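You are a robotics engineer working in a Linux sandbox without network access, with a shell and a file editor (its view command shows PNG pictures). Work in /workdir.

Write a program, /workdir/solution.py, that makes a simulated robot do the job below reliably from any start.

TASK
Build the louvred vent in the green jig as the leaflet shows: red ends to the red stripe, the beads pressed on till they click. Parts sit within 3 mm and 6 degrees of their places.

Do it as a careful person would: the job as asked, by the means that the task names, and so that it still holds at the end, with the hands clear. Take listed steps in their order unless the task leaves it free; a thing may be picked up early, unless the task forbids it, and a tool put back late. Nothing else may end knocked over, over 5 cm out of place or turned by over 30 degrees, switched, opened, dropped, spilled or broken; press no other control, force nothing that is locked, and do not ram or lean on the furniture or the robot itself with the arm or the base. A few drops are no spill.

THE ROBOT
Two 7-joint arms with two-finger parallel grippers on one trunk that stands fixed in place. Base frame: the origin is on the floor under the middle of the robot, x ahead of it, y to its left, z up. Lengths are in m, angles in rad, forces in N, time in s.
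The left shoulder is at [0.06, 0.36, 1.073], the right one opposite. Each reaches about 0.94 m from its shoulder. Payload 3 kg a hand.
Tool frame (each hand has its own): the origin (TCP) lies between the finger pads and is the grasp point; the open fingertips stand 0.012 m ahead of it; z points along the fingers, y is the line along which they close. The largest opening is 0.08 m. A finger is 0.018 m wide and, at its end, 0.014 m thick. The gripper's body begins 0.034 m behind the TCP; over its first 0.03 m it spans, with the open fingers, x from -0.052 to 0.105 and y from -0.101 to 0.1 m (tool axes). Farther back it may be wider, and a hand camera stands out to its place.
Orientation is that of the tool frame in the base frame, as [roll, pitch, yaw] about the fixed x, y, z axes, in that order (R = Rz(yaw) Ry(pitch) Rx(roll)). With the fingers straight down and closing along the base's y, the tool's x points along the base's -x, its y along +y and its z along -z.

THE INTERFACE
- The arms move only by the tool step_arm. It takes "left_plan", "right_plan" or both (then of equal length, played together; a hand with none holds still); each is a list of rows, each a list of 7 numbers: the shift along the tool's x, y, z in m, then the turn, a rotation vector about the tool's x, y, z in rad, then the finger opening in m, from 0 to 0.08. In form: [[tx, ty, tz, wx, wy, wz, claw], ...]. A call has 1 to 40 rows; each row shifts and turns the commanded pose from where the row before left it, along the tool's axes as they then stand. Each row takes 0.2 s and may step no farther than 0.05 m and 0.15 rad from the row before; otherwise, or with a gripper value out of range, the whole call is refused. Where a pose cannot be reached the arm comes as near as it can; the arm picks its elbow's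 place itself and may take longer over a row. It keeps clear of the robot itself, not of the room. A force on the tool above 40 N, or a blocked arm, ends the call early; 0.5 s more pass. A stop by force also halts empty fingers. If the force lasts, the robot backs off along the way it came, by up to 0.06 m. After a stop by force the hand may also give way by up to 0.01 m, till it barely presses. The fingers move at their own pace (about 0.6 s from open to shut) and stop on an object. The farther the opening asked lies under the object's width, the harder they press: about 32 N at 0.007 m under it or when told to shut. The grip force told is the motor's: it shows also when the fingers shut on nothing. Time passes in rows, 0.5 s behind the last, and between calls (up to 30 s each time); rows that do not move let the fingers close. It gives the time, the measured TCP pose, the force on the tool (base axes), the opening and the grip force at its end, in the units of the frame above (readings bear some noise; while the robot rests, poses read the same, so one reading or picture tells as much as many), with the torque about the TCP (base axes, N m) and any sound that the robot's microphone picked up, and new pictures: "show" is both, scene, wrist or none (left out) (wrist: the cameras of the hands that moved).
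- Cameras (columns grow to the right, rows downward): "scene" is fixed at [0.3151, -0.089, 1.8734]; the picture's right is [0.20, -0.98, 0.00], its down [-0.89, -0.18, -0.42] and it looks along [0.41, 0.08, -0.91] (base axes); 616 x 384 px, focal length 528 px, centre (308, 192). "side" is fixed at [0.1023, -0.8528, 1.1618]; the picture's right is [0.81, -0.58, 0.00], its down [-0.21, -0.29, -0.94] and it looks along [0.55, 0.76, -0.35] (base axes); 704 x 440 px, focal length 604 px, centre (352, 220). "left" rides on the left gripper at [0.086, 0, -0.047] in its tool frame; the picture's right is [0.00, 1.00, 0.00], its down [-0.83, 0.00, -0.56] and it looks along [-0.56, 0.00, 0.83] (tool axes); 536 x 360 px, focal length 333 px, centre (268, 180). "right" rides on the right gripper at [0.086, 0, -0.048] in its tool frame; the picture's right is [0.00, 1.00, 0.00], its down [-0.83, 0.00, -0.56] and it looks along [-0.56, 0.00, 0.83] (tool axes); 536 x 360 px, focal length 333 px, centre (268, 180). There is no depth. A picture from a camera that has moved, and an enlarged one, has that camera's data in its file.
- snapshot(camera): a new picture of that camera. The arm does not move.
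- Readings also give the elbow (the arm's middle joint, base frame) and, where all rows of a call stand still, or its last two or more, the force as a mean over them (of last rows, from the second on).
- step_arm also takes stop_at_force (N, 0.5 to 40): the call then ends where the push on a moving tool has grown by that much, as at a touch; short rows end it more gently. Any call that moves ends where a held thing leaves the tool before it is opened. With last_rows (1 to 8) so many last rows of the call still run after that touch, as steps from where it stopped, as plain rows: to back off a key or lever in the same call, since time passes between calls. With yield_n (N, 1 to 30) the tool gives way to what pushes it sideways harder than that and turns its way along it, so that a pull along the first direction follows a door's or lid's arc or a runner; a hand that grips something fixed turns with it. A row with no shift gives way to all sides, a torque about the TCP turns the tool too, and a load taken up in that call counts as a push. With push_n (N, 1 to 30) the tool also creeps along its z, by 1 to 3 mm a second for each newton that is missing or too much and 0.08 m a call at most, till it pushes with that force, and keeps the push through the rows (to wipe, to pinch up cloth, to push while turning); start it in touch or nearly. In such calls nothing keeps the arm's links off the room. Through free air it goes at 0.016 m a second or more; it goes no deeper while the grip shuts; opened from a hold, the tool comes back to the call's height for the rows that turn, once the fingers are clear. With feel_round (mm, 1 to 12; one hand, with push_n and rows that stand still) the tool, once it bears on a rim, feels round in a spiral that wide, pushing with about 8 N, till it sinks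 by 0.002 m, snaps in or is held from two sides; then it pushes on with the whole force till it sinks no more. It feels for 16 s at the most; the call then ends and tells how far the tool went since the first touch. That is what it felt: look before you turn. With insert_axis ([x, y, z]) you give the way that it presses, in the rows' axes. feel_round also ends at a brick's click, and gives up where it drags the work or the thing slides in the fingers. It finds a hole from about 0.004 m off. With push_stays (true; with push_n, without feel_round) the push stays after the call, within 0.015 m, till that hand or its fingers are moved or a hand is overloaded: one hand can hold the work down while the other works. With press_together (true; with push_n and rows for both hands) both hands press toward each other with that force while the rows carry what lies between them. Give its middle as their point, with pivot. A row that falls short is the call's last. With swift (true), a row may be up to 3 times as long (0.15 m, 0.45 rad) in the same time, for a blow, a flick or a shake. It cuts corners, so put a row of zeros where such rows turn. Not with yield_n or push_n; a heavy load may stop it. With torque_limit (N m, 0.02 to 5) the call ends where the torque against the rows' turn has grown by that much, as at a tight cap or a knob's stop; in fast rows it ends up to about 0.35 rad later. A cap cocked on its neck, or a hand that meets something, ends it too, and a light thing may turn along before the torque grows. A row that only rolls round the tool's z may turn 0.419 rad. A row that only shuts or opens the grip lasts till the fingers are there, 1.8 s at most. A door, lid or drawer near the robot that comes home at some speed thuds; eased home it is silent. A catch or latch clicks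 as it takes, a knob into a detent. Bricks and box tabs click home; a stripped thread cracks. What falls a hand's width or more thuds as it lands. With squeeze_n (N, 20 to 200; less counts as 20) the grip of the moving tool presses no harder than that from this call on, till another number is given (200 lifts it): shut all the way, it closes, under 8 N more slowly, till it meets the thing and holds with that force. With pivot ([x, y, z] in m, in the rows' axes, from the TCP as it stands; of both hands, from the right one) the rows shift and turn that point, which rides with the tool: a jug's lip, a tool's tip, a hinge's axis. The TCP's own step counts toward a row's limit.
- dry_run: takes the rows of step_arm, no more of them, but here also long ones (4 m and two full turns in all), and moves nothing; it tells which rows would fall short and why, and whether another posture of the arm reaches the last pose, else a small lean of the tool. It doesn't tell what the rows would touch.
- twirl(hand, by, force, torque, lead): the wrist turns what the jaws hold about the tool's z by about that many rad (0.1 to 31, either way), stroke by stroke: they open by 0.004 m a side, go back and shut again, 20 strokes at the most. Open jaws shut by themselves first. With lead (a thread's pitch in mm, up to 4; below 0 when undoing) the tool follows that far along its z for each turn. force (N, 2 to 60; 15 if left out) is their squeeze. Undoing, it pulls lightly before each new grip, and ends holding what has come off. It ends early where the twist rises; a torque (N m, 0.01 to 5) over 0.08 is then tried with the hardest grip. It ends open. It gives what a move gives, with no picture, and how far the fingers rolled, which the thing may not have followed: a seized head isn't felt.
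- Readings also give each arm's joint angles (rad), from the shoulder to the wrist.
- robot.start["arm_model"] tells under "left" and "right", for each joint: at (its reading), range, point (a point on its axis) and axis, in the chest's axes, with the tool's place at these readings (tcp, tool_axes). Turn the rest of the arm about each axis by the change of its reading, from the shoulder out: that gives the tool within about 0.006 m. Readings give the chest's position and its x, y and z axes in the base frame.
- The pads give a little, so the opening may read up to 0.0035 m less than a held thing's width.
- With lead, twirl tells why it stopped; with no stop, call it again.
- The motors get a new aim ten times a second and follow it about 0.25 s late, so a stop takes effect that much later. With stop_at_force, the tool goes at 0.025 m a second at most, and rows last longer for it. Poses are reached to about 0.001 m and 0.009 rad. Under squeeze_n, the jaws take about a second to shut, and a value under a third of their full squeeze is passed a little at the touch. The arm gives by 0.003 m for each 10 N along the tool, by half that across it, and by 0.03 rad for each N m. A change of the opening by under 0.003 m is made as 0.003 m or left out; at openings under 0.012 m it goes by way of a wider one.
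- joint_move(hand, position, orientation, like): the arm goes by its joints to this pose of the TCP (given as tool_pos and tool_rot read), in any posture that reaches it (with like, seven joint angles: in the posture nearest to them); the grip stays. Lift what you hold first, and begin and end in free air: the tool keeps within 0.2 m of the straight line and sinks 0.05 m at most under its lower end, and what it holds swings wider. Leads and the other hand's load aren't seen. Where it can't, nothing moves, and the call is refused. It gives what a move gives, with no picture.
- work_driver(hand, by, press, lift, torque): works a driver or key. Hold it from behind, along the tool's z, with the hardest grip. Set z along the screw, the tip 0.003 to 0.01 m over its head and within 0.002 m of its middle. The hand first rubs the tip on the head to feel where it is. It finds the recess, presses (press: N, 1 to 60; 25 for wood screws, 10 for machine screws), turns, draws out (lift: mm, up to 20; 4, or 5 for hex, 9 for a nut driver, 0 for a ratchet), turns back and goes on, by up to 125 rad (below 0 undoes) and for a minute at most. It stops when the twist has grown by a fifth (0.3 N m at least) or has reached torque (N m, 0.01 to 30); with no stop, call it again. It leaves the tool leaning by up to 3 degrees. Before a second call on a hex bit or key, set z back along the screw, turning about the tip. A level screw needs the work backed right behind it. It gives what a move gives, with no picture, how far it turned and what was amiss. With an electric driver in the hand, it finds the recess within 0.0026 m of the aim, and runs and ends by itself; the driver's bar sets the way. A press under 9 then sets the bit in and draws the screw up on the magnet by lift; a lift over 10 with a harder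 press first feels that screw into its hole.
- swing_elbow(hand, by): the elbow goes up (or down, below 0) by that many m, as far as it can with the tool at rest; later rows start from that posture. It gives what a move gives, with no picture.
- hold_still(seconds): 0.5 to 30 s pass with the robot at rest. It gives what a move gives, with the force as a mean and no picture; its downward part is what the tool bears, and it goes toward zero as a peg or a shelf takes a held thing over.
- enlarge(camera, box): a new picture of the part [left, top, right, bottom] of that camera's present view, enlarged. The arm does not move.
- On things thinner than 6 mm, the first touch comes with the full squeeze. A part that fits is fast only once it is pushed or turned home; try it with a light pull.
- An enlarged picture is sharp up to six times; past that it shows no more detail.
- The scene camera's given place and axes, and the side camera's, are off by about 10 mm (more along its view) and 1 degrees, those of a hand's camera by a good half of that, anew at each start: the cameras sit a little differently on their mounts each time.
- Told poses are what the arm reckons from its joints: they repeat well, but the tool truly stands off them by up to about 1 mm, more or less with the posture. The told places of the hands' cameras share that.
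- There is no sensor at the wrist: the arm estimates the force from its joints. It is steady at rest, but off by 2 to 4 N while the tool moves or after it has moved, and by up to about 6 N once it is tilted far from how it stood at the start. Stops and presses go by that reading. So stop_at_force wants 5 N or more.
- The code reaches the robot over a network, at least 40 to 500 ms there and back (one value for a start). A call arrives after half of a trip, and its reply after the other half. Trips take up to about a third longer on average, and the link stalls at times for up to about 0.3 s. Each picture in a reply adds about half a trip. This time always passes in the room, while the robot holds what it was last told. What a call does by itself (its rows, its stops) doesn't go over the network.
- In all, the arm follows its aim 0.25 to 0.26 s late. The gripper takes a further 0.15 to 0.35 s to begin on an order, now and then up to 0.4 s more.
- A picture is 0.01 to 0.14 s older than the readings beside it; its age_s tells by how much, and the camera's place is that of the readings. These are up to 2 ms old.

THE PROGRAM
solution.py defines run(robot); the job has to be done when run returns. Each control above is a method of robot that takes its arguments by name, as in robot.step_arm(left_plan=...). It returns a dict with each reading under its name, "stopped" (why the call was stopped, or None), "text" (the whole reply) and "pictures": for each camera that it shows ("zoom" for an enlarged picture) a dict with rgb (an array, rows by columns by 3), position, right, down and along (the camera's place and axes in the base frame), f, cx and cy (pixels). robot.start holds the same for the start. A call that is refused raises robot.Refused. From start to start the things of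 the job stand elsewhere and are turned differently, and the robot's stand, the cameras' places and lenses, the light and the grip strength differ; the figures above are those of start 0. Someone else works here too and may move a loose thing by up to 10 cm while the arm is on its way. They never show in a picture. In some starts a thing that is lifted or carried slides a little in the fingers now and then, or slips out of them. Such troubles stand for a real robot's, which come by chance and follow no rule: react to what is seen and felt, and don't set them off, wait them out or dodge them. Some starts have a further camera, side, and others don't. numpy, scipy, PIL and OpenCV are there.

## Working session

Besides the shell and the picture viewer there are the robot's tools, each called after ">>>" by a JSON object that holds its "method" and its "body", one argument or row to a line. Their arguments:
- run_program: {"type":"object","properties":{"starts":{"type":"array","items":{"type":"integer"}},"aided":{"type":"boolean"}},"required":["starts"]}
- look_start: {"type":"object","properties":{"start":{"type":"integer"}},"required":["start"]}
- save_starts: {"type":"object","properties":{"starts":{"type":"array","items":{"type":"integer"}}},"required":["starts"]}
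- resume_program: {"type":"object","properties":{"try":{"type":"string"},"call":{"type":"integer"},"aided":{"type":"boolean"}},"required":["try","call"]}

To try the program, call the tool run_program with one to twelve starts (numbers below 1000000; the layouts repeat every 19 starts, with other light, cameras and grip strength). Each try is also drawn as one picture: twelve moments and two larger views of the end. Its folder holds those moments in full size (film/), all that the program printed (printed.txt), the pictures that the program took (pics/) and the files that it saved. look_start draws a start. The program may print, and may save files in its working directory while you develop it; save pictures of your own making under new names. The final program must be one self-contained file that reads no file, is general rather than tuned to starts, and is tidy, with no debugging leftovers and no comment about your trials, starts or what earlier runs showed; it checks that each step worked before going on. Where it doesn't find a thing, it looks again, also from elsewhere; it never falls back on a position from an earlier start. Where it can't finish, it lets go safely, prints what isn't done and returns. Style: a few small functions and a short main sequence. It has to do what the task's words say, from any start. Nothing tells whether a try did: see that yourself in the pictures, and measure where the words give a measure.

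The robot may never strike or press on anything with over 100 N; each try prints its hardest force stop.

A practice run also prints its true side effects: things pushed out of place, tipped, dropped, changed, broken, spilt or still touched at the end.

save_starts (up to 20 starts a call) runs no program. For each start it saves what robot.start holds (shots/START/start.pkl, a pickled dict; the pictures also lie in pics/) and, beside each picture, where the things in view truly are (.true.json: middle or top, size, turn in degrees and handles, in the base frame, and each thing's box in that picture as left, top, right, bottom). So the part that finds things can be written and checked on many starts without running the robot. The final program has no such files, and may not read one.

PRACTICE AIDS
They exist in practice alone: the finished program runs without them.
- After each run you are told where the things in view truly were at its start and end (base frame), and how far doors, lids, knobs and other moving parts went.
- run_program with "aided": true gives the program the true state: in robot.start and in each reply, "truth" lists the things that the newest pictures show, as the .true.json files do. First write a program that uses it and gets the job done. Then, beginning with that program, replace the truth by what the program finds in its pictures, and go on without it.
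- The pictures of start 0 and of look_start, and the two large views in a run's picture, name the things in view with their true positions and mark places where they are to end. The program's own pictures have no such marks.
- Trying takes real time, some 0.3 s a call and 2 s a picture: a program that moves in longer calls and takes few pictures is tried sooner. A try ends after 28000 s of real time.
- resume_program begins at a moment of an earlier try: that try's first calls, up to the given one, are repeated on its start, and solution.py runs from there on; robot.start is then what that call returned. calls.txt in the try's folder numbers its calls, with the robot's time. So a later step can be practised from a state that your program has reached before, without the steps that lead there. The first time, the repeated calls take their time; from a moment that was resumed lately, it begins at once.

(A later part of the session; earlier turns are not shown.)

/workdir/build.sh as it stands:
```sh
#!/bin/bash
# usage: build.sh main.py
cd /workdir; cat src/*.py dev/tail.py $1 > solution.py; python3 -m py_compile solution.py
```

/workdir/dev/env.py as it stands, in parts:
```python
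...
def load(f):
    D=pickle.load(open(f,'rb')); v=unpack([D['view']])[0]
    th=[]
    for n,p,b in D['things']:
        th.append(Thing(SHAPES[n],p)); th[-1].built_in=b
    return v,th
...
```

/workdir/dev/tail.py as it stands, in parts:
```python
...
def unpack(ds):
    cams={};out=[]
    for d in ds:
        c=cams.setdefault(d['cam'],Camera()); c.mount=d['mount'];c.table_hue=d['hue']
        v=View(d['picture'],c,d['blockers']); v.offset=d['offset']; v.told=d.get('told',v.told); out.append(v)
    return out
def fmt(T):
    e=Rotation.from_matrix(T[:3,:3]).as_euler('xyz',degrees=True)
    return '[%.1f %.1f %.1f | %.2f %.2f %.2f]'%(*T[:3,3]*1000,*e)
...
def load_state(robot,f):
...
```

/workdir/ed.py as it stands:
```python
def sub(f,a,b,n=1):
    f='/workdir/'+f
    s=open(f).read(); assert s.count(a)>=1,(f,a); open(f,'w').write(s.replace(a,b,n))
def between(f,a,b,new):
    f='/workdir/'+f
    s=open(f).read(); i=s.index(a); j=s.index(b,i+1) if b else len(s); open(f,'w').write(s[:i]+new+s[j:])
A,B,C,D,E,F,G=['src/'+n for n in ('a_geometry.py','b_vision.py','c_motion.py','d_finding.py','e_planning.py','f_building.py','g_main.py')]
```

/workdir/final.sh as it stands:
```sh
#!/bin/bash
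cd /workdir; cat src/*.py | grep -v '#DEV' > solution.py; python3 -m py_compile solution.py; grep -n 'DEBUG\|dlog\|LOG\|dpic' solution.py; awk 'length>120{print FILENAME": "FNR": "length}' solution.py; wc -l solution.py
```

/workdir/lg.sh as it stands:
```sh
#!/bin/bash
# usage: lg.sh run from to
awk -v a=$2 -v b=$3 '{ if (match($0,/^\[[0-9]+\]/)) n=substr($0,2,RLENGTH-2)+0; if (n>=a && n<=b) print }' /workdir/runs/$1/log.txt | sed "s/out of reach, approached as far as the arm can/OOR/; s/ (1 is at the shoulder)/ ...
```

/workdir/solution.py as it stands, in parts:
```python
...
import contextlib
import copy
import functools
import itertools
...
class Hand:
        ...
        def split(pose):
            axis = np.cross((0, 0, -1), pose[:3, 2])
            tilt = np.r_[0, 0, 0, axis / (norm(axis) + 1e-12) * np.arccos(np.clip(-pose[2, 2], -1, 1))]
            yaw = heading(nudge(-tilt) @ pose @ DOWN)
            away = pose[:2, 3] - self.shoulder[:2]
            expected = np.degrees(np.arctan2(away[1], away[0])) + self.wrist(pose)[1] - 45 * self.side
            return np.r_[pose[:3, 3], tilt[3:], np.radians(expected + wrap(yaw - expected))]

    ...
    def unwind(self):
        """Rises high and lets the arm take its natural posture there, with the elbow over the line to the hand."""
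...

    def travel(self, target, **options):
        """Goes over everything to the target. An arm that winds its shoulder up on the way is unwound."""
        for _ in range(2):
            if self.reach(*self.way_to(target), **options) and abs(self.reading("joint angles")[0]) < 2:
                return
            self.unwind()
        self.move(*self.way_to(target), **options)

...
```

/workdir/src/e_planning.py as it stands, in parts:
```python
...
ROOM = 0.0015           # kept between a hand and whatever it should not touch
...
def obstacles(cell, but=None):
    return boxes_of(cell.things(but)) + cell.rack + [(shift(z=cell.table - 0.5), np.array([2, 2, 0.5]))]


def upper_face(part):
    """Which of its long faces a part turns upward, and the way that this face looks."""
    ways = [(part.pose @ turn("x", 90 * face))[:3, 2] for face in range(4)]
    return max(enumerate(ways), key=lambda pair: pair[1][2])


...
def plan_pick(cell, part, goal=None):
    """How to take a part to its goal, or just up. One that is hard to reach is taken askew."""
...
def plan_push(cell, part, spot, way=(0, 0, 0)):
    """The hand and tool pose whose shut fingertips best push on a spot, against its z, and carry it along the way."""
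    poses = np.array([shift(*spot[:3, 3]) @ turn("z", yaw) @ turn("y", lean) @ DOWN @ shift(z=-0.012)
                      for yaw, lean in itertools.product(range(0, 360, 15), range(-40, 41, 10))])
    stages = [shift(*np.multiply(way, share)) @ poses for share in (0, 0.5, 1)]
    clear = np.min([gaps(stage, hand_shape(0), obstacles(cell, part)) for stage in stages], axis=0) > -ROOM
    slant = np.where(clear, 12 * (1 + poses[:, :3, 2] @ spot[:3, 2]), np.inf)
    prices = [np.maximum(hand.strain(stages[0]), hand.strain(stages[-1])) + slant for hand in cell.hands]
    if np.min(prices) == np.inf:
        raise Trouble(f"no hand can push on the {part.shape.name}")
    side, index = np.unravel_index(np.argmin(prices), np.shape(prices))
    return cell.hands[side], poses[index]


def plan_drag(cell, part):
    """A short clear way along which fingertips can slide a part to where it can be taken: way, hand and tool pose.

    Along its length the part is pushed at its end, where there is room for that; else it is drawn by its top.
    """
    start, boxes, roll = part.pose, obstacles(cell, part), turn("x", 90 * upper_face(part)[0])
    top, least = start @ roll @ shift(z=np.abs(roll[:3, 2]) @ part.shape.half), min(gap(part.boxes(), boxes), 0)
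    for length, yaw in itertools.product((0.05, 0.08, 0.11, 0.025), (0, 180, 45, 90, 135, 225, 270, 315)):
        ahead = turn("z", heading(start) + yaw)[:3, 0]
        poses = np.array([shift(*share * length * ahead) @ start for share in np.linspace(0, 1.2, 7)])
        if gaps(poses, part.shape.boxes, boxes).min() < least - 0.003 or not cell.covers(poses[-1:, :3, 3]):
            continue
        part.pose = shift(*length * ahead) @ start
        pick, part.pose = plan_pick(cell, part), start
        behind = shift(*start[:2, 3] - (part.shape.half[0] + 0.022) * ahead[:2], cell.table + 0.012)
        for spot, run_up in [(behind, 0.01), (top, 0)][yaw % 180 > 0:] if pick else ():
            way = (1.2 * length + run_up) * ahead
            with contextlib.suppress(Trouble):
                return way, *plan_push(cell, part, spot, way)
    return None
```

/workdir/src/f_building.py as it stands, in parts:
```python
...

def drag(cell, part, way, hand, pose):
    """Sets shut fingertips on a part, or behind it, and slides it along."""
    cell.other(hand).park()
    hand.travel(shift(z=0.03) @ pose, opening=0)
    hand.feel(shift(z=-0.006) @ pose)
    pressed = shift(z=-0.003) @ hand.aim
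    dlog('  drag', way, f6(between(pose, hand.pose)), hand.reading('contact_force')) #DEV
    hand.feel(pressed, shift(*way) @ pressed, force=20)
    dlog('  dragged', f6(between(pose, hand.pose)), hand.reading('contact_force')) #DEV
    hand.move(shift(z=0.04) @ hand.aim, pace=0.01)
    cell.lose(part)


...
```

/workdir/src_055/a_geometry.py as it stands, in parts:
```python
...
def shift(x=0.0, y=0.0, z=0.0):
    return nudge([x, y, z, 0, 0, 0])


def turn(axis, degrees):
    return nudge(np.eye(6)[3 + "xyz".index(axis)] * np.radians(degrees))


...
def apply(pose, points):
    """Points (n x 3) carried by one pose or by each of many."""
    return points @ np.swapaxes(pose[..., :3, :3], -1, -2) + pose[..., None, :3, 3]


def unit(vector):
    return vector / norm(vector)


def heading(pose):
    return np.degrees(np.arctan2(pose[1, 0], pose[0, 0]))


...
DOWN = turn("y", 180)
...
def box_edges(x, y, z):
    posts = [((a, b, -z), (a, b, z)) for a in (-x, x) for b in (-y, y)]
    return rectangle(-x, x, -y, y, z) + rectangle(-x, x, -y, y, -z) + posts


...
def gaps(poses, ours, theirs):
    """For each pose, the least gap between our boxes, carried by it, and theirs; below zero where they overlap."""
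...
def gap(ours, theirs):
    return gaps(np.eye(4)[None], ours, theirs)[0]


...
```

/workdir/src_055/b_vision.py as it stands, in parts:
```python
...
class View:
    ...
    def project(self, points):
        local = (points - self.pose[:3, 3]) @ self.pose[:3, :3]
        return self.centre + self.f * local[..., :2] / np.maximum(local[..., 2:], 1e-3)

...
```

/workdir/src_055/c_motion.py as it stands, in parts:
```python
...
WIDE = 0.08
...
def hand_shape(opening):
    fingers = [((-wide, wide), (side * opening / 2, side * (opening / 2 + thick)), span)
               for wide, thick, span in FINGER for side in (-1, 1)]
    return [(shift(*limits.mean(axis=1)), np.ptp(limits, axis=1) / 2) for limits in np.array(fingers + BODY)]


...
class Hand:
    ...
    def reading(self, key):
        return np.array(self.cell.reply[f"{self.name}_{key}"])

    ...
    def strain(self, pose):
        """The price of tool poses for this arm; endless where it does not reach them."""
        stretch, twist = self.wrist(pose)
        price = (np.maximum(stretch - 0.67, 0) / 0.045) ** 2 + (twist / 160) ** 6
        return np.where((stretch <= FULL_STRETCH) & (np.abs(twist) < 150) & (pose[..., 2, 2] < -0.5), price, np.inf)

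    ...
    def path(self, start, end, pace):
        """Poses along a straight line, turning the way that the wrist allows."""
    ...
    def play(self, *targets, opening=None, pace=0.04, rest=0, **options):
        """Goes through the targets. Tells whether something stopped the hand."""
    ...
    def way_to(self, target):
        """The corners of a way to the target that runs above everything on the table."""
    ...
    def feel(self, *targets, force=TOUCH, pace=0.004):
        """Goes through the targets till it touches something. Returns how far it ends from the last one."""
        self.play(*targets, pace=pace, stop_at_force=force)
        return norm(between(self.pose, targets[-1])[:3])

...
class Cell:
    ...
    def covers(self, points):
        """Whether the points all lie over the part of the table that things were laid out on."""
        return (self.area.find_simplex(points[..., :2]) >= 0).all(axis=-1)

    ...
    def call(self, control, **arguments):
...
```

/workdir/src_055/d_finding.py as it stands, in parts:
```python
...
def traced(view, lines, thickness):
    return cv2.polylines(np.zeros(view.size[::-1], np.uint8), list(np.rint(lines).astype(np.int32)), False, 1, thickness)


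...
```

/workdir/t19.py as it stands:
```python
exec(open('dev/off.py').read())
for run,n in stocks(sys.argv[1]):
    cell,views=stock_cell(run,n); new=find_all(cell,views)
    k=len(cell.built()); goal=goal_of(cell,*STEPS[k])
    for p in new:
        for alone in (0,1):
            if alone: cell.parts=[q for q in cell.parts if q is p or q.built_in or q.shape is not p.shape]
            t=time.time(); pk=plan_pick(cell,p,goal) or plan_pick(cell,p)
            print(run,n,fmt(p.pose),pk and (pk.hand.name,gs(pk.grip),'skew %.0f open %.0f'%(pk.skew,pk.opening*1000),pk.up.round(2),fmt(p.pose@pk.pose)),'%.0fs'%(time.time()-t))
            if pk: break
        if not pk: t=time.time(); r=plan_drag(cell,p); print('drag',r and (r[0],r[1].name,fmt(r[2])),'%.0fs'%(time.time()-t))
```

```bash
cd /workdir; cat > dev/m_post.py <<'E'
def run(robot):
    cell,k0=load_state(robot,'/workdir/runs/056_start99/state04.pkl')
    cell.call('hold_still',seconds=0.5)
    def show(t):
        for h in cell.hands[:1]:
            e=h.reading('elbow')-h.shoulder; w=apply(h.pose,np.array([[0,0,-0.207]]))[0]-h.shoulder
            print(t,h.name,fmt(h.pose),h.reading('joint angles'),'elbow',h.reading('elbow'),'aside %.3f'%(np.cross(unit(w*(1,1,0)),e)[2]*h.side), 'leant' in cell.reply['text'])
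    for h in cell.hands: h.aim=h.pose; h.opening=0 if h.reading('finger_gap')<0.02 else WIDE
    show('start')
    h=cell.left
    pose = shift(0.66, 0.54, cell.table + 0.26) @ DOWN
    ps=[h.aim]
    for t in h.way_to(pose): ps+=h.path(ps[-1],t,0.04)
    for p in ps[3::3]+ps[-1:]:
        st=h.play(p); show('go')
        if st: break
E
./build.sh dev/m_post.py; git diff --stat 2>/dev/null | tail -1; diff -r src src_055 | head -80
```

```text
diff -r src/e_planning.py src_055/e_planning.py
169,172c169
<     """A short clear way along which fingertips can slide a part to where it can be taken: way, hand and tool pose.
< 
<     Along its length the part is pushed at its end, where there is room for that; else it is drawn by its top.
<     """
---
>     """A short clear way along which a fingertip can slide a part to where it can be taken: way, hand and tool pose."""
174,184c171,177
<     top, least = start @ roll @ shift(z=np.abs(roll[:3, 2]) @ part.shape.half), min(gap(part.boxes(), boxes), 0)
<     for length, yaw in itertools.product((0.05, 0.08, 0.11, 0.025), (0, 180, 45, 90, 135, 225, 270, 315)):
<         ahead = turn("z", heading(start) + yaw)[:3, 0]
<         poses = np.array([shift(*share * length * ahead) @ start for share in np.linspace(0, 1.2, 7)])
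<         if gaps(poses, part.shape.boxes, boxes).min() < least - 0.003 or not cell.covers(poses[-1:, :3, 3]):
<             continue
<         part.pose = shift(*length * ahead) @ start
<         pick, part.pose = plan_pick(cell, part), start
<         behind = shift(*start[:2, 3] - (part.shape.half[0] + 0.022) * ahead[:2], cell.table + 0.012)
<         for spot, run_up in [(behind, 0.01), (top, 0)][yaw % 180 > 0:] if pick else ():
<             way = (1.2 * length + run_up) * ahead
---
>     spot, least = start @ roll @ shift(z=np.abs(roll[:3, 2]) @ part.shape.half), min(gap(part.boxes(), boxes), 0)
>     for length, yaw in itertools.product((0.05, 0.08, 0.11, 0.025), range(0, 360, 45)):
>         way = length * turn("z", heading(start) + yaw)[:3, 0]
>         poses = np.array([shift(*share * way) @ start for share in np.linspace(0, 1.2, 7)])
>         if gaps(poses, part.shape.boxes, boxes).min() > least - 0.003 and cell.covers(poses[-1:, :3, 3]):
>             part.pose = shift(*way) @ start
>             pick, part.pose = plan_pick(cell, part), start
186c179,180
<                 return way, *plan_push(cell, part, spot, way)
---
>                 if pick:
>                     return 1.2 * way, *plan_push(cell, part, spot, 1.2 * way)
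diff -r src/f_building.py src_055/f_building.py
34c34
<     """Sets shut fingertips on a part, or behind it, and slides it along."""
---
>     """Sets shut fingertips on a part and draws it along."""
121c121
<     holder.travel(holder.drawn_in(min(poses, key=lambda pose: abs(holder.wrist(pose)[1])), 0.7), within=0.05)
---
>     holder.travel(holder.drawn_in(min(poses, key=lambda pose: abs(holder.wrist(pose)[1])), 0.7))
153,154c153,154
< def let_go(hand, margin):
<     """Opens the fingers by a margin and backs away."""
---
> def let_go(hand):
>     """Opens the fingers a little and backs away."""
156c156
<     hand.set_fingers(min(width(part.shape, hand.grip) + margin, WIDE))
---
>     hand.set_fingers(width(part.shape, hand.grip) + RELEASE)
175c175
<     let_go(hand, 0.04)
---
>     let_go(hand)
254c254
<     let_go(hand, RELEASE)
---
>     let_go(hand)
```

>>> {"method": "resume_program", "body": {
  "try": "056_start99",
  "call": 641
}}

```text
start 99: the program ran to its end; ended at 1523 s after 7 calls; force stops 0; side effects: wj slat3 is still touched; picture: runs/058_start99/film.png
truly, at the start (base frame, m): near stile middle [0.772, -0.287, 0.751], turned 4.0 degrees; far stile middle [0.711, -0.42, 0.751], turned -3.0 degrees; end rail middle [0.855, 0.039, 0.747], turned 19.0 degrees; end rail middle [0.686, 0.411, 0.747], turned -144.0 degrees; louvre slat middle [0.655, 0.305, 0.751], turned -90.0 degrees; louvre slat middle [0.655, 0.269, 0.751], turned -90.0 degrees; louvre slat middle [0.655, 0.233, 0.751], turned -90.0 degrees; louvre slat middle [0.655, 0.197, 0.751], turned -90.0 degrees; louvre slat middle [0.655, 0.161, 0.751], turned -90.0 degrees; louvre slat middle [0.655, 0.125, 0.751], turned -90.0 degrees; face bead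 middle [0.751, -0.611, 0.728], turned -56.0 degrees; face bead middle [0.701, -0.357, 0.728], turned -176.0 degrees
truly, at the end (base frame, m): near stile middle [0.622, -0.1, 0.761], turned -90.0 degrees; far stile middle [0.798, -0.1, 0.761], turned -90.0 degrees; end rail middle [0.711, -0.234, 0.757], turned -90.0 degrees; end rail middle [0.711, 0.034, 0.757], turned -90.0 degrees; louvre slat middle [0.711, -0.009, 0.76], turned 90.0 degrees; louvre slat middle [0.71, -0.045, 0.76], turned 90.0 degrees; louvre slat middle [0.683, -0.055, 0.889], turned 90.0 degrees; louvre slat middle [0.655, 0.197, 0.751], turned -90.0 degrees; louvre slat middle [0.655, 0.16, 0.752], turned -90.0 degrees; louvre slat middle [0.646, 0.126, 0.752], turned -90.0 degrees; face bead middle [0.751, -0.611, 0.728], turned -56.0 degrees; face bead middle [0.701, -0.357, 0.728], turned -176.0 degrees
start left [682.0 66.5 1062.8 | -179.79 9.80 90.30] [-0.539  0.965  1.417  1.508 -0.843  1.351 -0.691] elbow [0.331  0.427  1.2419] aside 0.166 False
go left [678.5 133.7 1062.1 | -178.42 8.37 103.19] [-0.724  0.92   1.457  1.635 -0.824  1.328 -0.531] elbow [0.3071 0.469  1.257 ] aside 0.179 False
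go left [674.6 235.4 1060.8 | -176.53 5.73 122.38] [-0.96   0.843  1.482  1.749 -0.766  1.312 -0.344] elbow [0.2651 0.5102 1.278 ] aside 0.181 False
go left [669.4 336.9 1060.0 | -176.81 2.98 141.58] [-1.164  0.778  1.487  1.81  -0.737  1.3   -0.169] elbow [0.2252 0.5359 1.293 ] aside 0.178 False
go left [665.6 438.8 1058.3 | -177.73 0.97 160.89] [-1.3    0.73   1.445  1.799 -0.712  1.3   -0.012] elbow [0.197  0.5489 1.3009] aside 0.167 False
go left [661.2 540.1 1057.0 | -179.56 0.29 -179.79] [-1.37   0.698  1.356  1.737 -0.703  1.299  0.147] elbow [0.182  0.5562 1.3041] aside 0.152 False
go left [660.6 540.1 986.6 | -179.79 0.00 -179.98] [-1.33   0.759  1.262  1.813 -0.784  1.183  0.187] elbow [0.1919 0.5701 1.285 ] aside 0.163 True
```

```bash
cd /workdir; python3 - <<'E'
from ed import *
sub(C,'''    def travel(self, target, **options):
        """Goes over everything to the target. An arm that winds its shoulder up on the way is unwound."""
''','''    def elbow_out(self):
        """How far the elbow has swung outward from over the line to the hand."""
        line = unit((self.aim[:3, 3] - self.shoulder) * (1, 1, 0))
        return self.side * np.cross(line, self.reading("elbow") - self.shoulder)[2]

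    def travel(self, target, **options):
        """Goes over everything to the target. An arm that would stick its elbow out, or has wound up, is unwound."""
        if self.side * target[1, 3] > 0.3 and self.elbow_out() > 0.09:
            self.unwind()
''')
sub(A,'import copy\n','')
E
grep -n 'copy' src/*.py; ./final.sh; python3 -m pyflakes solution.py 2>&1 | head; python3 -c "import pycodestyle" 2>&1; python3 t19.py 056_100:$(ls runs/056_start100/*stock.pkl | sed 's/.*\/d0*\([0-9]*\)_stock.pkl/\1/' | sed -n 5p); ls runs/056_start100/*stock.pkl
```

```text
solution.py: 851: 121
1574 solution.py
python3.13: No module named pyflakes
Traceback (most recent call last):
  File "<string>", line 1, in <module>
    import pycodestyle
ModuleNotFoundError: No module named 'pycodestyle'
runs/056_start100/d007_stock.pkl
runs/056_start100/d022_stock.pkl
runs/056_start100/d048_stock.pkl
runs/056_start100/d049_stock.pkl
runs/056_start100/d075_stock.pkl
runs/056_start100/d076_stock.pkl
runs/056_start100/d077_stock.pkl
runs/056_start100/d078_stock.pkl
runs/056_start100/d079_stock.pkl
runs/056_start100/d080_stock.pkl
runs/056_start100/d081_stock.pklTraceback (most recent call last):
  File "/workdir/t19.py", line 3, in <module>
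    cell,views=stock_cell(run,n); new=find_all(cell,views)
               ~~~~~~~~~~^^^^^^^
  File "<string>", line 17, in stock_cell
  File "<string>", line 6, in offline
NameError: name 'load_state' is not defined
```

```bash
cd /workdir; python3 - <<'E'
from ed import *
sub(D,'''    return cv2.polylines(np.zeros(view.size[::-1], np.uint8), list(np.rint(lines).astype(np.int32)), False, 1, thickness)
''','''    """A mask of the picture's size with these lines drawn on it."""
    return cv2.polylines(np.zeros(view.size[::-1], np.uint8), list(np.int32(np.rint(lines))), False, 1, thickness)
''')
E
./build.sh dev/m_drop.py; cat dev/off.py | head -30; time python3 t19.py 056_100:75; ./lg.sh 056_start100 585 626; grep -n 'step 1[01]' runs/056_start100/log.txt
```

```text
import re,glob,sys,pickle,time
exec(open('/workdir/solution.py').read().split('def run(robot):\n    import os')[0].split('DROP={')[0])
dlog=lambda *a:None
def offline(run,state,pkl=None):
    class Rb: start={}; Refused=RuntimeError
    cell,k=load_state(Rb(),'/workdir/runs/%s/state%02d.pkl'%(run,state)); cell.reply=cell.robot.start
    if pkl is not None:
        D=pickle.load(open(glob.glob('/workdir/runs/%s/d%03d_*.pkl'%(run,pkl))[0],'rb')); cell.parts=[]
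        for n,p,b in D['things'][1:]:
            cell.parts.append(Thing(SHAPES[n],p)); cell.parts[-1].built_in=b
    return cell,k
def surveys(run):
    n=[int(f.split('/')[-1][1:4]) for f in sorted(glob.glob('/workdir/runs/%s/d*_survey.pkl'%run))]
    return n[::6]
def views_of(run,n): return unpack([pickle.load(open('/workdir/runs/%s/d%03d_survey.pkl'%(run,i),'rb'))['view'] for i in range(n,n+6)])
def stock_cell(run,n):
    D=pickle.load(open('/workdir/runs/%s/d%03d_stock.pkl'%(run,n),'rb')); cell,_=offline(run,0)
    cell.parts=[]; cell.rack=D['rack']; cell.area=D['area']
    for nm,p,b in D['parts']: cell.parts.append(Thing(SHAPES[nm],p)); cell.parts[-1].built_in=b
    cell.lost=[Thing(SHAPES[nm],p) for nm,p in D['lost']]
    return cell,unpack(D['views'])
def find_all(cell,views):
    old=list(cell.parts)
    for roll,sh in itertools.product((None,0,90),(NEAR_STILE,BEAD,RAIL,SLAT)):
        if missing(cell,sh): detect(cell,sh,views,roll)
    return [p for p in cell.parts if p not in old]
def stocks(spec):
    out=[]
    for s in spec.split(','):
        if ':' in s: r,n=s.split(':'); out.append((glob.glob('/workdir/runs/%s'%r.replace('_','_start'))[0].split('/')[-1],int(n)))
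056_start100 75 [573.9 -52.7 728.4 | -0.03 0.13 90.17] None 11s
056_start100 75 [573.9 -52.7 728.4 | -0.03 0.13 90.17] None 12s
drag (array([-0.0003,  0.106 ,  0.    ]), 'right', '[574.4 -224.7 745.9 | 180.00 0.00 180.00]') 14s
[589]    ! ['heard: thud']
[589] DROP right [562.1 -86.3 855.3 | 179.68 -0.23 -89.90]
[589] TROUBLE the bead slipped out of the right hand
[619] parts 12 pic 75 lost [('bead', '[562.6 -50.3 847.7 | -0.32 -0.21 -89.16]')] new [('bead', '[573.9 -52.7 728.4 | -0.03 0.13 90.17]', '0.92')]
[622]    ! ['stopped in row 10 (right hand): touch']
[622]   drag [-0.0003  0.096   0.    ] [0.03 -0.77 -1.33 | -0.02 0.11 -0.02] [ 0.6 -0.3  0.4]
[623]    ! ['stopped in row 21 (right hand): touch']
[623]   dragged [-58.11 34.53 -1.03 | 0.21 -0.00 -0.02] [0.2 1.8 2.5]
[624] TROUBLE the bead had to be slid free
150:[546] == step 10 t=1156
164:[579] == step 11 t=1227
real	0m45.776s
user	0m43.550s
sys	0m2.250s
```

```bash
cd /workdir; echo '{"p":[0,0],"state":"056_start100/state11.pkl","restock":true}' > dev/cfg.json; ./build.sh dev/m_drop.py
```

```text
(no output)
```

>>> {"method": "resume_program", "body": {
  "try": "056_start100",
  "call": 589
}}

```text
start 100: the program crashed; ended at 1249 s after 0 calls; force stops 0; side effects: none; picture: runs/059_start100/film.png
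truly, at the start (base frame, m): near stile middle [0.7, -0.295, 0.751], turned 1.0 degrees; far stile middle [0.69, -0.354, 0.751], turned 179.0 degrees; end rail middle [0.852, -0.008, 0.747], turned -1.0 degrees; end rail middle [0.856, 0.311, 0.747], turned 34.0 degrees; louvre slat middle [0.655, 0.355, 0.751], turned -90.0 degrees; louvre slat middle [0.655, 0.319, 0.751], turned -90.0 degrees; louvre slat middle [0.655, 0.283, 0.751], turned -90.0 degrees; louvre slat middle [0.655, 0.247, 0.751], turned -90.0 degrees; louvre slat middle [0.655, 0.211, 0.751], turned -90.0 degrees; louvre slat middle [0.655, 0.175, 0.751], turned -90.0 degrees; face bead middle [0.755, -0.414, 0.728], turned 5.0 degrees; face bead middle [0.716, -0.523, 0.728], turned -19.0 degrees
truly, at the end (base frame, m): near stile middle [0.622, -0.049, 0.761], turned -90.0 degrees; far stile middle [0.798, -0.049, 0.761], turned -90.0 degrees; end rail middle [0.71, -0.183, 0.757], turned -90.0 degrees; end rail middle [0.711, 0.084, 0.757], turned 90.0 degrees; louvre slat middle [0.708, 0.041, 0.76], turned -90.0 degrees; louvre slat middle [0.709, 0.005, 0.76], turned -90.0 degrees; louvre slat middle [0.709, -0.031, 0.76], turned 90.0 degrees; louvre slat middle [0.709, -0.067, 0.76], turned 90.0 degrees; louvre slat middle [0.71, -0.103, 0.76], turned -90.0 degrees; louvre slat middle [0.709, -0.139, 0.76], turned -90.0 degrees; face bead middle [0.802, -0.049, 0.789], turned 90.0 degrees; face bead middle [0.574, -0.053, 0.728], turned 90.0 degrees
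Traceback (most recent call last):
  File "solution.py", line 1711, in run
    rng=np.random.default_rng(int(robot.start['pictures']['scene']['rgb'].sum())+cfg.get('seed',0))
                                  ~~~~~~~~~~~~~~~~~~~~~~~^^^^^^^^^
KeyError: 'scene'
```

```bash
cd /workdir; sed -i "s/int(robot.start\['pictures'\]\['scene'\]\['rgb'\].sum())/sum(int(p['rgb'].sum()) for k,p in robot.start.get('pictures',{}).items() if k=='scene')/" dev/m_drop.py; grep -n 'rng=' dev/m_drop.py; cat dev/cfg.json; ./build.sh dev/m_drop.py
```

```text
20:    rng=np.random.default_rng(sum(int(p['rgb'].sum()) for k,p in robot.start.get('pictures',{}).items() if k=='scene')+cfg.get('seed',0))
{"p":[0,0],"state":"056_start100/state11.pkl","restock":true}
```

>>> {"method": "resume_program", "body": {
  "try": "056_start100",
  "call": 589
}}

```text
start 100: the program ran to its end; ended at 1998 s after 285 calls; force stops 0; side effects: none; picture: runs/060_start100/film.png
truly, at the start (base frame, m): near stile middle [0.7, -0.295, 0.751], turned 1.0 degrees; far stile middle [0.69, -0.354, 0.751], turned 179.0 degrees; end rail middle [0.852, -0.008, 0.747], turned -1.0 degrees; end rail middle [0.856, 0.311, 0.747], turned 34.0 degrees; louvre slat middle [0.655, 0.355, 0.751], turned -90.0 degrees; louvre slat middle [0.655, 0.319, 0.751], turned -90.0 degrees; louvre slat middle [0.655, 0.283, 0.751], turned -90.0 degrees; louvre slat middle [0.655, 0.247, 0.751], turned -90.0 degrees; louvre slat middle [0.655, 0.211, 0.751], turned -90.0 degrees; louvre slat middle [0.655, 0.175, 0.751], turned -90.0 degrees; face bead middle [0.755, -0.414, 0.728], turned 5.0 degrees; face bead middle [0.716, -0.523, 0.728], turned -19.0 degrees
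truly, at the end (base frame, m): 
Trouble: the bead had to be slid free.
Trouble: the bead had to be slid free.
Trouble: the bead had to be slid free.
Trouble: the bead had to be slid free.
Trouble: the bead had to be slid free.
Trouble: the bead had to be slid free.
Trouble: the bead had to be slid free.
Trouble: the bead had to be slid free.
FAILED the same step went wrong again and again
built 11 t=1998
```

```bash
cd /workdir; cut -c1-230 runs/060_start100/log.txt | head -60; ls runs/060_start100
```

```text
[610] parts 12 pic 1 lost [('bead', '[716.4 -523.6 728.4 | 0.07 -0.03 160.70]')] new [('bead', '[574.2 -52.8 728.4 | -0.01 -0.01 90.12]', '0.92')]
[610] == step 11 t=1308
[613]   drag [-0.0002  0.106   0.    ] [-0.15 0.27 5.97 | 0.21 0.17 -0.21] [ 0.6 -0.4 -0.1]
[614]    ! ['stopped in row 20 (right hand): touch']
[614]   dragged [-0.25 57.97 8.47 | -0.49 -0.12 1.12] [ 1.8 -2.2 -0.6]
[615] TROUBLE the bead had to be slid free
[644] parts 12 pic 2 lost [('bead', '[574.2 -52.8 728.4 | -0.01 -0.01 90.12]')] new [('bead', '[573.1 -2.4 728.4 | -0.04 0.12 90.38]', '0.93')]
[646]   drag [-0.0005  0.07    0.    ] [0.58 -1.26 6.37 | 0.32 0.11 -0.03] [ 1.6 -1.1 -0.3]
[647]    ! ['stopped in row 7 (right hand): touch']
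[647]   dragged [0.98 7.24 8.67 | -0.21 -0.00 0.89] [-0.9 -3.3  2. ]
[649] TROUBLE the bead had to be slid free
[679] parts 12 pic 3 lost [('bead', '[573.1 -2.4 728.4 | -0.04 0.12 90.38]')] new [('bead', '[573.2 -2.3 728.4 | -0.04 0.10 90.36]', '0.93')]
[681]   drag [-0.0004  0.07    0.    ] [-0.72 0.73 6.77 | -0.09 -0.00 0.21] [-0.2  0.2 -0.7]
[682]    ! ['stopped in row 7 (right hand): touch']
[682]   dragged [-0.92 7.63 8.77 | -0.37 -0.29 1.41] [-3.1 -1.9  1.7]
[683] TROUBLE the bead had to be slid free
[712] parts 12 pic 4 lost [('bead', '[573.2 -2.3 728.4 | -0.04 0.10 90.36]')] new [('bead', '[573.2 -2.4 728.4 | -0.05 0.09 90.41]', '0.94')]
[714]   drag [-0.0005  0.07    0.    ] [-0.70 0.48 5.67 | 0.03 -0.17 0.21] [ 0.2  0.4 -0.1]
[715]    ! ['stopped in row 7 (right hand): touch']
[715]   dragged [-0.80 8.98 8.27 | -0.72 -0.12 1.52] [ 1.3 -6.1 -0.3]
[717] TROUBLE the bead had to be slid free
[747] parts 12 pic 5 lost [('bead', '[573.2 -2.4 728.4 | -0.05 0.09 90.41]')] new [('bead', '[573.3 -0.3 728.4 | -0.04 0.11 90.46]', '0.93')]
[750]   drag [-0.0006  0.07    0.    ] [-0.02 0.09 5.77 | 0.09 -0.11 0.15] [1.3 0.5 0.5]
[751]    ! ['stopped in row 6 (right hand): touch']
[751]   dragged [-1.22 5.59 8.37 | -0.21 -0.00 0.89] [-1.2 -3.   0.5]
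[753] TROUBLE the bead had to be slid free
[781] parts 12 pic 6 lost [('bead', '[573.3 -0.3 728.4 | -0.04 0.11 90.46]')] new [('bead', '[573.2 -0.3 728.4 | -0.04 0.08 90.47]', '0.93')]
[783]   drag [-0.0006  0.07    0.    ] [-0.27 0.03 4.87 | 0.09 -0.29 -0.03] [-0.5  2.6  0.1]
[784]    ! ['stopped in row 7 (right hand): touch']
[784]   dragged [-1.77 6.83 8.57 | -0.83 -0.53 1.29] [ 1.3 -4.7 -0.5]
[786] TROUBLE the bead had to be slid free
[818] parts 12 pic 7 lost [('bead', '[573.2 -0.3 728.4 | -0.04 0.08 90.47]')] new [('bead', '[573.2 -0.2 728.4 | -0.05 0.06 90.47]', '0.92')]
[821]   drag [-0.0006  0.07    0.    ] [-0.37 -0.34 5.47 | -0.09 0.11 0.09] [ 1.1 -0.5  0.7]
[822]    ! ['stopped in row 7 (right hand): touch']
[822]   dragged [-0.67 5.96 8.27 | -0.60 -0.29 1.12] [-1.  -2.7  0.3]
[823] TROUBLE the bead had to be slid free
[853] parts 12 pic 8 lost [('bead', '[573.2 -0.2 728.4 | -0.05 0.06 90.47]')] new [('bead', '[573.2 -0.1 728.4 | -0.04 0.07 90.42]', '0.92')]
[855]   drag [-0.0005  0.07    0.    ] [-0.50 1.30 5.37 | -0.09 0.23 0.09] [1.2 0.4 0.2]
[856]    ! ['stopped in row 6 (right hand): touch']
[856]   dragged [-0.30 4.90 8.37 | -0.43 -0.06 1.07] [ 1.1 -0.3 -0.9]
[858] TROUBLE the bead had to be slid free
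[858] TROUBLE Traceback (most recent call last):
  File "solution.py", line 1723, in run
    persist(cell,build_in,*STEPS[k])
    ~~~~~~~^^^^^^^^^^^^^^^^^^^^^^^^^
  File "solution.py", line 1578, in persist
    raise Trouble("the same step went wrong again and again")
<run_path>.Trouble: the same step went wrong again and again

[864] END t=1998
calls.txt
d001_stock.jpg
d001_stock.pkl
d002_stock.jpg
d002_stock.pkl
d003_stock.jpg
d003_stock.pkl
d004_stock.jpg
d004_stock.pkl
d005_stock.jpg
d005_stock.pkl
d006_stock.jpg
d006_stock.pkl
d007_stock.jpg
d007_stock.pkl
d008_stock.jpg
d008_stock.pkl
film
film.png
log.txt
pics
printed.txt
solution.py
state11.pkl
```

```bash
cd /workdir; python3 - <<'E'
import pickle,cv2,numpy as np
D=pickle.load(open('runs/060_start100/d004_stock.pkl','rb')) if False else None
exec(open('dev/off.py').read())
D=pickle.load(open('runs/060_start100/d004_stock.pkl','rb')); vs=unpack(D['views'])
ims=[]
for v in vs:
    im=v.rgb.copy()
    for pose,half in D['rack']:
        for a,b in v.project(apply(pose,np.array(box_edges(*half)).reshape(-1,3))).reshape(-1,2,2):
            cv2.line(im,tuple(np.int32(a).tolist()),tuple(np.int32(b).tolist()),(0,255,255),1)
    ims.append(im)
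ims=[ims[i] for i in (0,1,2,6,7,8)]
cv2.imwrite('t_a.png',np.vstack([np.hstack(ims[:3]),np.hstack(ims[3:])])[...,::-1])
print(D['rack'])
E
```

```text
[(array([[ 1.    ,  0.0017,  0.    ,  0.6134],
       [-0.0017,  1.    ,  0.    ,  0.2651],
       [ 0.    ,  0.    ,  1.    ,  0.7339],
       [ 0.    ,  0.    ,  0.    ,  1.    ]]), array([0.007, 0.11 , 0.012])), (array([[ 1.    ,  0.0017,  0.    ,  0.6934],
       [-0.0017,  1.    ,  0.    ,  0.2649],
       [ 0.    ,  0.    ,  1.    ,  0.7339],
       [ 0.    ,  0.    ,  0.    ,  1.    ]]), array([0.007, 0.11 , 0.012]))]
```

View /workdir/t_a.png

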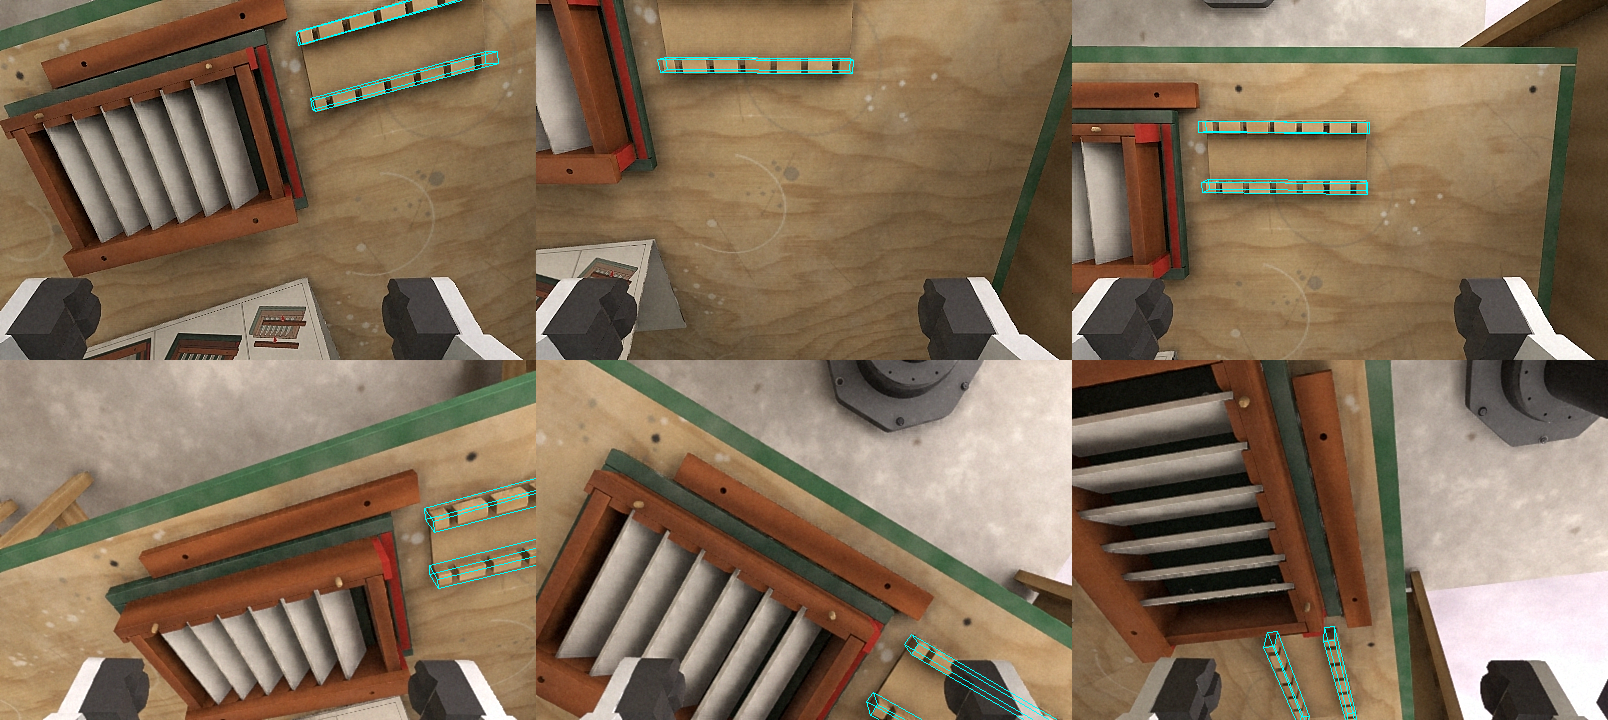

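```bash
cd /workdir; python3 - <<'E'
from ed import *
sub(E,"for share in (0, 0.5, 1)]","for share in np.linspace(0, 1, 9 if any(way) else 1)]")
between(E,'def plan_drag',None,'''def plan_drag(cell, part):
    """A short clear way to slide a part till it can be taken: the way, how deep to press, the hand and its pose.

    Along its length the part is pushed at its end, where there is room for that; else it is drawn by its top.
    """
    start, boxes, roll = part.pose, obstacles(cell, part), turn("x", 90 * upper_face(part)[0])
    top, least = start @ roll @ shift(z=np.abs(roll[:3, 2]) @ part.shape.half), min(gap(part.boxes(), boxes), 0)
    for length, yaw in itertools.product((0.05, 0.08, 0.11, 0.025), (0, 180, 45, 90, 135, 225, 270, 315)):
        ahead = turn("z", heading(start) + yaw)[:3, 0]
        poses = np.array([shift(*share * length * ahead) @ start for share in np.linspace(0, 1.2, 7)])
        if gaps(poses, part.shape.boxes, boxes).min() < least - 0.003 or not cell.covers(poses[-1:, :3, 3]):
            continue
        part.pose = shift(*length * ahead) @ start
        pick, part.pose = plan_pick(cell, part), start
        behind = shift(*start[:2, 3] - (part.shape.half[0] + 0.022) * ahead[:2], cell.table + 0.004)
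        for spot, run_up, press in [(behind, 0.01, 0), (top, 0, 0.003)][yaw % 180 > 0:] if pick else ():
            way = (1.2 * length + run_up) * ahead
            with contextlib.suppress(Trouble):
                return way, press, *plan_push(cell, part, spot, way)
    return None
''')
sub(F,"def drag(cell, part, way, hand, pose):","def drag(cell, part, way, press, hand, pose):")
sub(F,'''    hand.feel(shift(z=-0.006) @ pose)
    pressed = shift(z=-0.003) @ hand.aim''','''    hand.feel(shift(z=-2 * press) @ pose)
    pressed = shift(z=-press) @ hand.aim''')
sub(E,"axis=0) > -ROOM","axis=0) > ROOM * (1 if any(way) else -1)")
E
sed -i "s/r\[1\].name,fmt(r\[2\])/r[1],r[2].name,fmt(r[3])/" t19.py; ./build.sh dev/m_drop.py; python3 t19.py 056_100:75,056_100:48; python3 t19.py 054_86:42
```

```text
056_start100 75 [573.9 -52.7 728.4 | -0.03 0.13 90.17] None 11s
056_start100 75 [573.9 -52.7 728.4 | -0.03 0.13 90.17] None 12s
drag (array([-0.0003,  0.106 ,  0.    ]), 0, 'right', '[574.4 -224.7 737.9 | 180.00 0.00 -0.00]') 13s
056_start100 48 [654.1 140.2 734.7 | 59.74 0.17 -179.83] None 12s
056_start100 48 [654.1 140.2 734.7 | 59.74 0.17 -179.83] ('left', '62/10/+/27', 'skew 34 open 40', array([-0.  ,  0.5 ,  0.87]), '[593.4 154.9 751.4 | -151.81 -3.96 -167.32]') 5s
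054_start86 42 [686.2 135.6 734.7 | -59.10 0.84 -179.39] None 16s
054_start86 42 [686.2 135.6 734.7 | -59.10 0.84 -179.39] None 14s
drag (array([-0.07  , -0.0007,  0.    ]), 0, 'left', '[791.7 136.8 737.6 | 180.00 0.00 90.00]') 5s
```

```bash
cd /workdir; python3 - <<'E'
from ed import *
between(E,"    clear = np.min([gaps(stage","    prices = [np.maximum(hand.strain(stages[0])",'''    room = np.min([gaps(stage, hand_shape(0), obstacles(cell, part)) for stage in stages], axis=0)
    tight = any(way) * 4000 * np.maximum(0.004 - room, 0)
    slant = np.where(room > -ROOM, 12 * (1 + poses[:, :3, 2] @ spot[:3, 2]) + tight, np.inf)
''')
E
./build.sh dev/m_drop.py; python3 t19.py 056_100:75
```

```text
056_start100 75 [573.9 -52.7 728.4 | -0.03 0.13 90.17] None 10s
056_start100 75 [573.9 -52.7 728.4 | -0.03 0.13 90.17] None 10s
drag (array([-0.0003,  0.106 ,  0.    ]), 0, 'right', '[574.4 -224.7 737.9 | 180.00 0.00 -0.00]') 13s
```

>>> {"method": "resume_program", "body": {
  "try": "056_start100",
  "call": 589
}}

```text
start 100: the program ran to its end; ended at 1690 s after 185 calls; force stops 0; side effects: none; picture: runs/061_start100/film.png
truly, at the start (base frame, m): near stile middle [0.7, -0.295, 0.751], turned 1.0 degrees; far stile middle [0.69, -0.354, 0.751], turned 179.0 degrees; end rail middle [0.852, -0.008, 0.747], turned -1.0 degrees; end rail middle [0.856, 0.311, 0.747], turned 34.0 degrees; louvre slat middle [0.655, 0.355, 0.751], turned -90.0 degrees; louvre slat middle [0.655, 0.319, 0.751], turned -90.0 degrees; louvre slat middle [0.655, 0.283, 0.751], turned -90.0 degrees; louvre slat middle [0.655, 0.247, 0.751], turned -90.0 degrees; louvre slat middle [0.655, 0.211, 0.751], turned -90.0 degrees; louvre slat middle [0.655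, 0.175, 0.751], turned -90.0 degrees; face bead middle [0.755, -0.414, 0.728], turned 5.0 degrees; face bead middle [0.716, -0.523, 0.728], turned -19.0 degrees
truly, at the end (base frame, m): near stile middle [0.622, -0.049, 0.761], turned -90.0 degrees; far stile middle [0.798, -0.049, 0.761], turned -90.0 degrees; end rail middle [0.71, -0.183, 0.757], turned -90.0 degrees; end rail middle [0.711, 0.084, 0.757], turned 90.0 degrees; louvre slat middle [0.708, 0.041, 0.76], turned -90.0 degrees; louvre slat middle [0.708, 0.005, 0.76], turned -90.0 degrees; louvre slat middle [0.708, -0.031, 0.76], turned 90.0 degrees; louvre slat middle [0.708, -0.067, 0.76], turned 90.0 degrees; louvre slat middle [0.71, -0.103, 0.76], turned -90.0 degrees; louvre slat middle [0.709, -0.139, 0.76], turned -90.0 degrees; face bead middle [0.802, -0.049, 0.789], turned 90.0 degrees; face bead middle [0.618, -0.049, 0.789], turned 90.0 degrees
Trouble: the bead had to be slid free.
Trouble: the bead does not click.
built 12 t=1690
```

```bash
cd /workdir; cut -c1-230 runs/061_start100/log.txt
```

```text
[610] parts 12 pic 1 lost [('bead', '[716.7 -523.7 728.4 | 0.07 -0.03 160.66]')] new [('bead', '[574.1 -52.8 728.4 | -0.01 -0.01 90.20]', '0.93')]
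[610] == step 11 t=1308
[613]   drag [-0.0004  0.106   0.    ] [-0.13 0.36 0.17 | -0.21 -0.00 0.11] [ 1.1 -0.8 -0.7]
[614]   dragged [0.27 -104.64 -0.03 | -0.32 -0.00 0.11] [ 0.  -1.6 -0.4]
[615] TROUBLE the bead had to be slid free
[645] parts 12 pic 2 lost [('bead', '[574.1 -52.8 728.4 | -0.01 -0.01 90.20]')] new [('bead', '[575.6 43.7 728.4 | -0.04 0.09 90.16]', '0.90')]
[645] pick left bead 88/0/+/8 skew 0 open 60
[647]   seen 0.94 [0.55 -1.17 -1.08 | -0.00 0.14 -0.20]
[656]   measure 0.91 1.00 err [-1.09 0.63 0.03 | -0.02 0.03 -0.06] in hand [0.20 -0.09 -0.75 | -0.02 -0.39 -0.33]
[658]   sight err [-1.50 0.96 -0.21 | 0.04 0.06 -0.14] kept 27/27, 14/14
[660]   lined up [-0.05 -1.16 -0.43 | 0.21 -0.04 0.42]
[661]   started [-0.24 -0.59 -0.92 | 0.10 -0.10 0.30] [ 0.4 -0.4  2.1]
[662]   sight err [-1.41 0.91 -0.12 | -0.02 0.10 -0.15] kept 26/26, 13/13
[662]   in [-0.29 -0.81 -0.84 | 0.08 -0.03 0.34] short 0.0 [ 0.4 -0.4  2.1]
[668]   inspect 0.86 0.85 [0.76 -0.39 -0.77 | -2.49 0.52 0.23]
[673]    ! ['stopped in row 17 (right hand): touch']
[673]   pushed right from 0.6 to 0.8 [ 0.4  0.1 -0.1]
[676]    ! ['stopped in row 18 (right hand): touch']
[676]   pushed right from 0.6 to 1.0 [-0.6 -2.1  5.7]
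[677] TROUBLE the bead does not click
[697] parts 12
[697] pick left bead 38/10/+/-9 skew 0 open 60
[699]   seen 0.96 [2.46 1.24 0.60 | 0.01 0.11 0.11]
[709]   examine 0.94 0.94 in hand [-2.25 -0.22 -2.34 | 0.80 0.34 -0.04]
[711]   chain ['39/10/+/-4', '-75/0/-/0', '38/10/+/9']
[721]   chain ['-75/0/-/0', '38/10/+/9']
[723]   measure 0.91 1.00 err [1.92 0.49 0.84 | 0.30 -0.14 0.07] in hand [-0.41 -1.24 -0.66 | 0.06 -0.21 0.37]
[734]   measure 0.29 1.00 err [-0.97 -0.36 -0.21 | -0.23 0.07 0.06] in hand [0.17 -0.35 -1.76 | -0.08 -0.03 -0.03]
[738]   examine 0.87 0.72 in hand [-0.30 0.43 -2.46 | 0.24 0.11 -0.00]
[741]   measure 0.88 1.00 err [-0.62 -1.03 0.39 | -0.42 -0.02 0.03] in hand [-0.63 -0.90 -0.76 | -0.02 0.01 0.16]
[743]   sight err [-0.21 -0.47 0.84 | -0.48 0.02 -0.03] kept 20/20, 4/4
[745]   lined up [0.15 -0.14 0.41 | 0.13 -0.23 0.08]
[746]   started [-0.56 -0.20 0.16 | 0.02 0.29 -0.02] [-0.3  0.1  2.3]
[747]   sight err [-0.21 -0.05 0.76 | -0.52 0.03 -0.01] kept 20/20, 4/4
[747]   in [-0.84 -0.19 0.59 | 0.00 0.32 -0.03] short 0.0 [-0.3  0.1  2.3]
[753]   inspect 0.97 0.97 [0.46 0.45 0.50 | -1.31 0.50 0.07]
[758]    ! ['heard: snap', 'stopped in row 16 (right hand): touch']
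[758]   pushed right from 1.8 to 1.3 [ 0.8 -0.8 -2.1]
[759] == step 12 t=1678
[764] END t=1690
```

```bash
cd /workdir; rm -rf src_062; cp -r src src_062; ./final.sh; cp solution.py final_062.py; python3 - <<'E'
import ast,re
s=open('/workdir/solution.py').read(); t=ast.parse(s)
names=set()
for n in ast.walk(t):
    if isinstance(n,(ast.FunctionDef,ast.ClassDef)): names.add(n.name)
    elif isinstance(n,ast.Name) and isinstance(n.ctx,ast.Store): names.add(n.id)
    elif isinstance(n,ast.alias): names.add((n.asname or n.name).split('.')[0])
    elif isinstance(n,ast.Attribute) and isinstance(n.ctx,ast.Store): names.add(n.attr)
print('used once:',[n for n in names if len(re.findall(r'\b%s\b'%re.escape(n),s))<2])
print('open(' in s, 'truth' in s)
E
```

```text
1576 solution.py
used once: ['run']
False False
```

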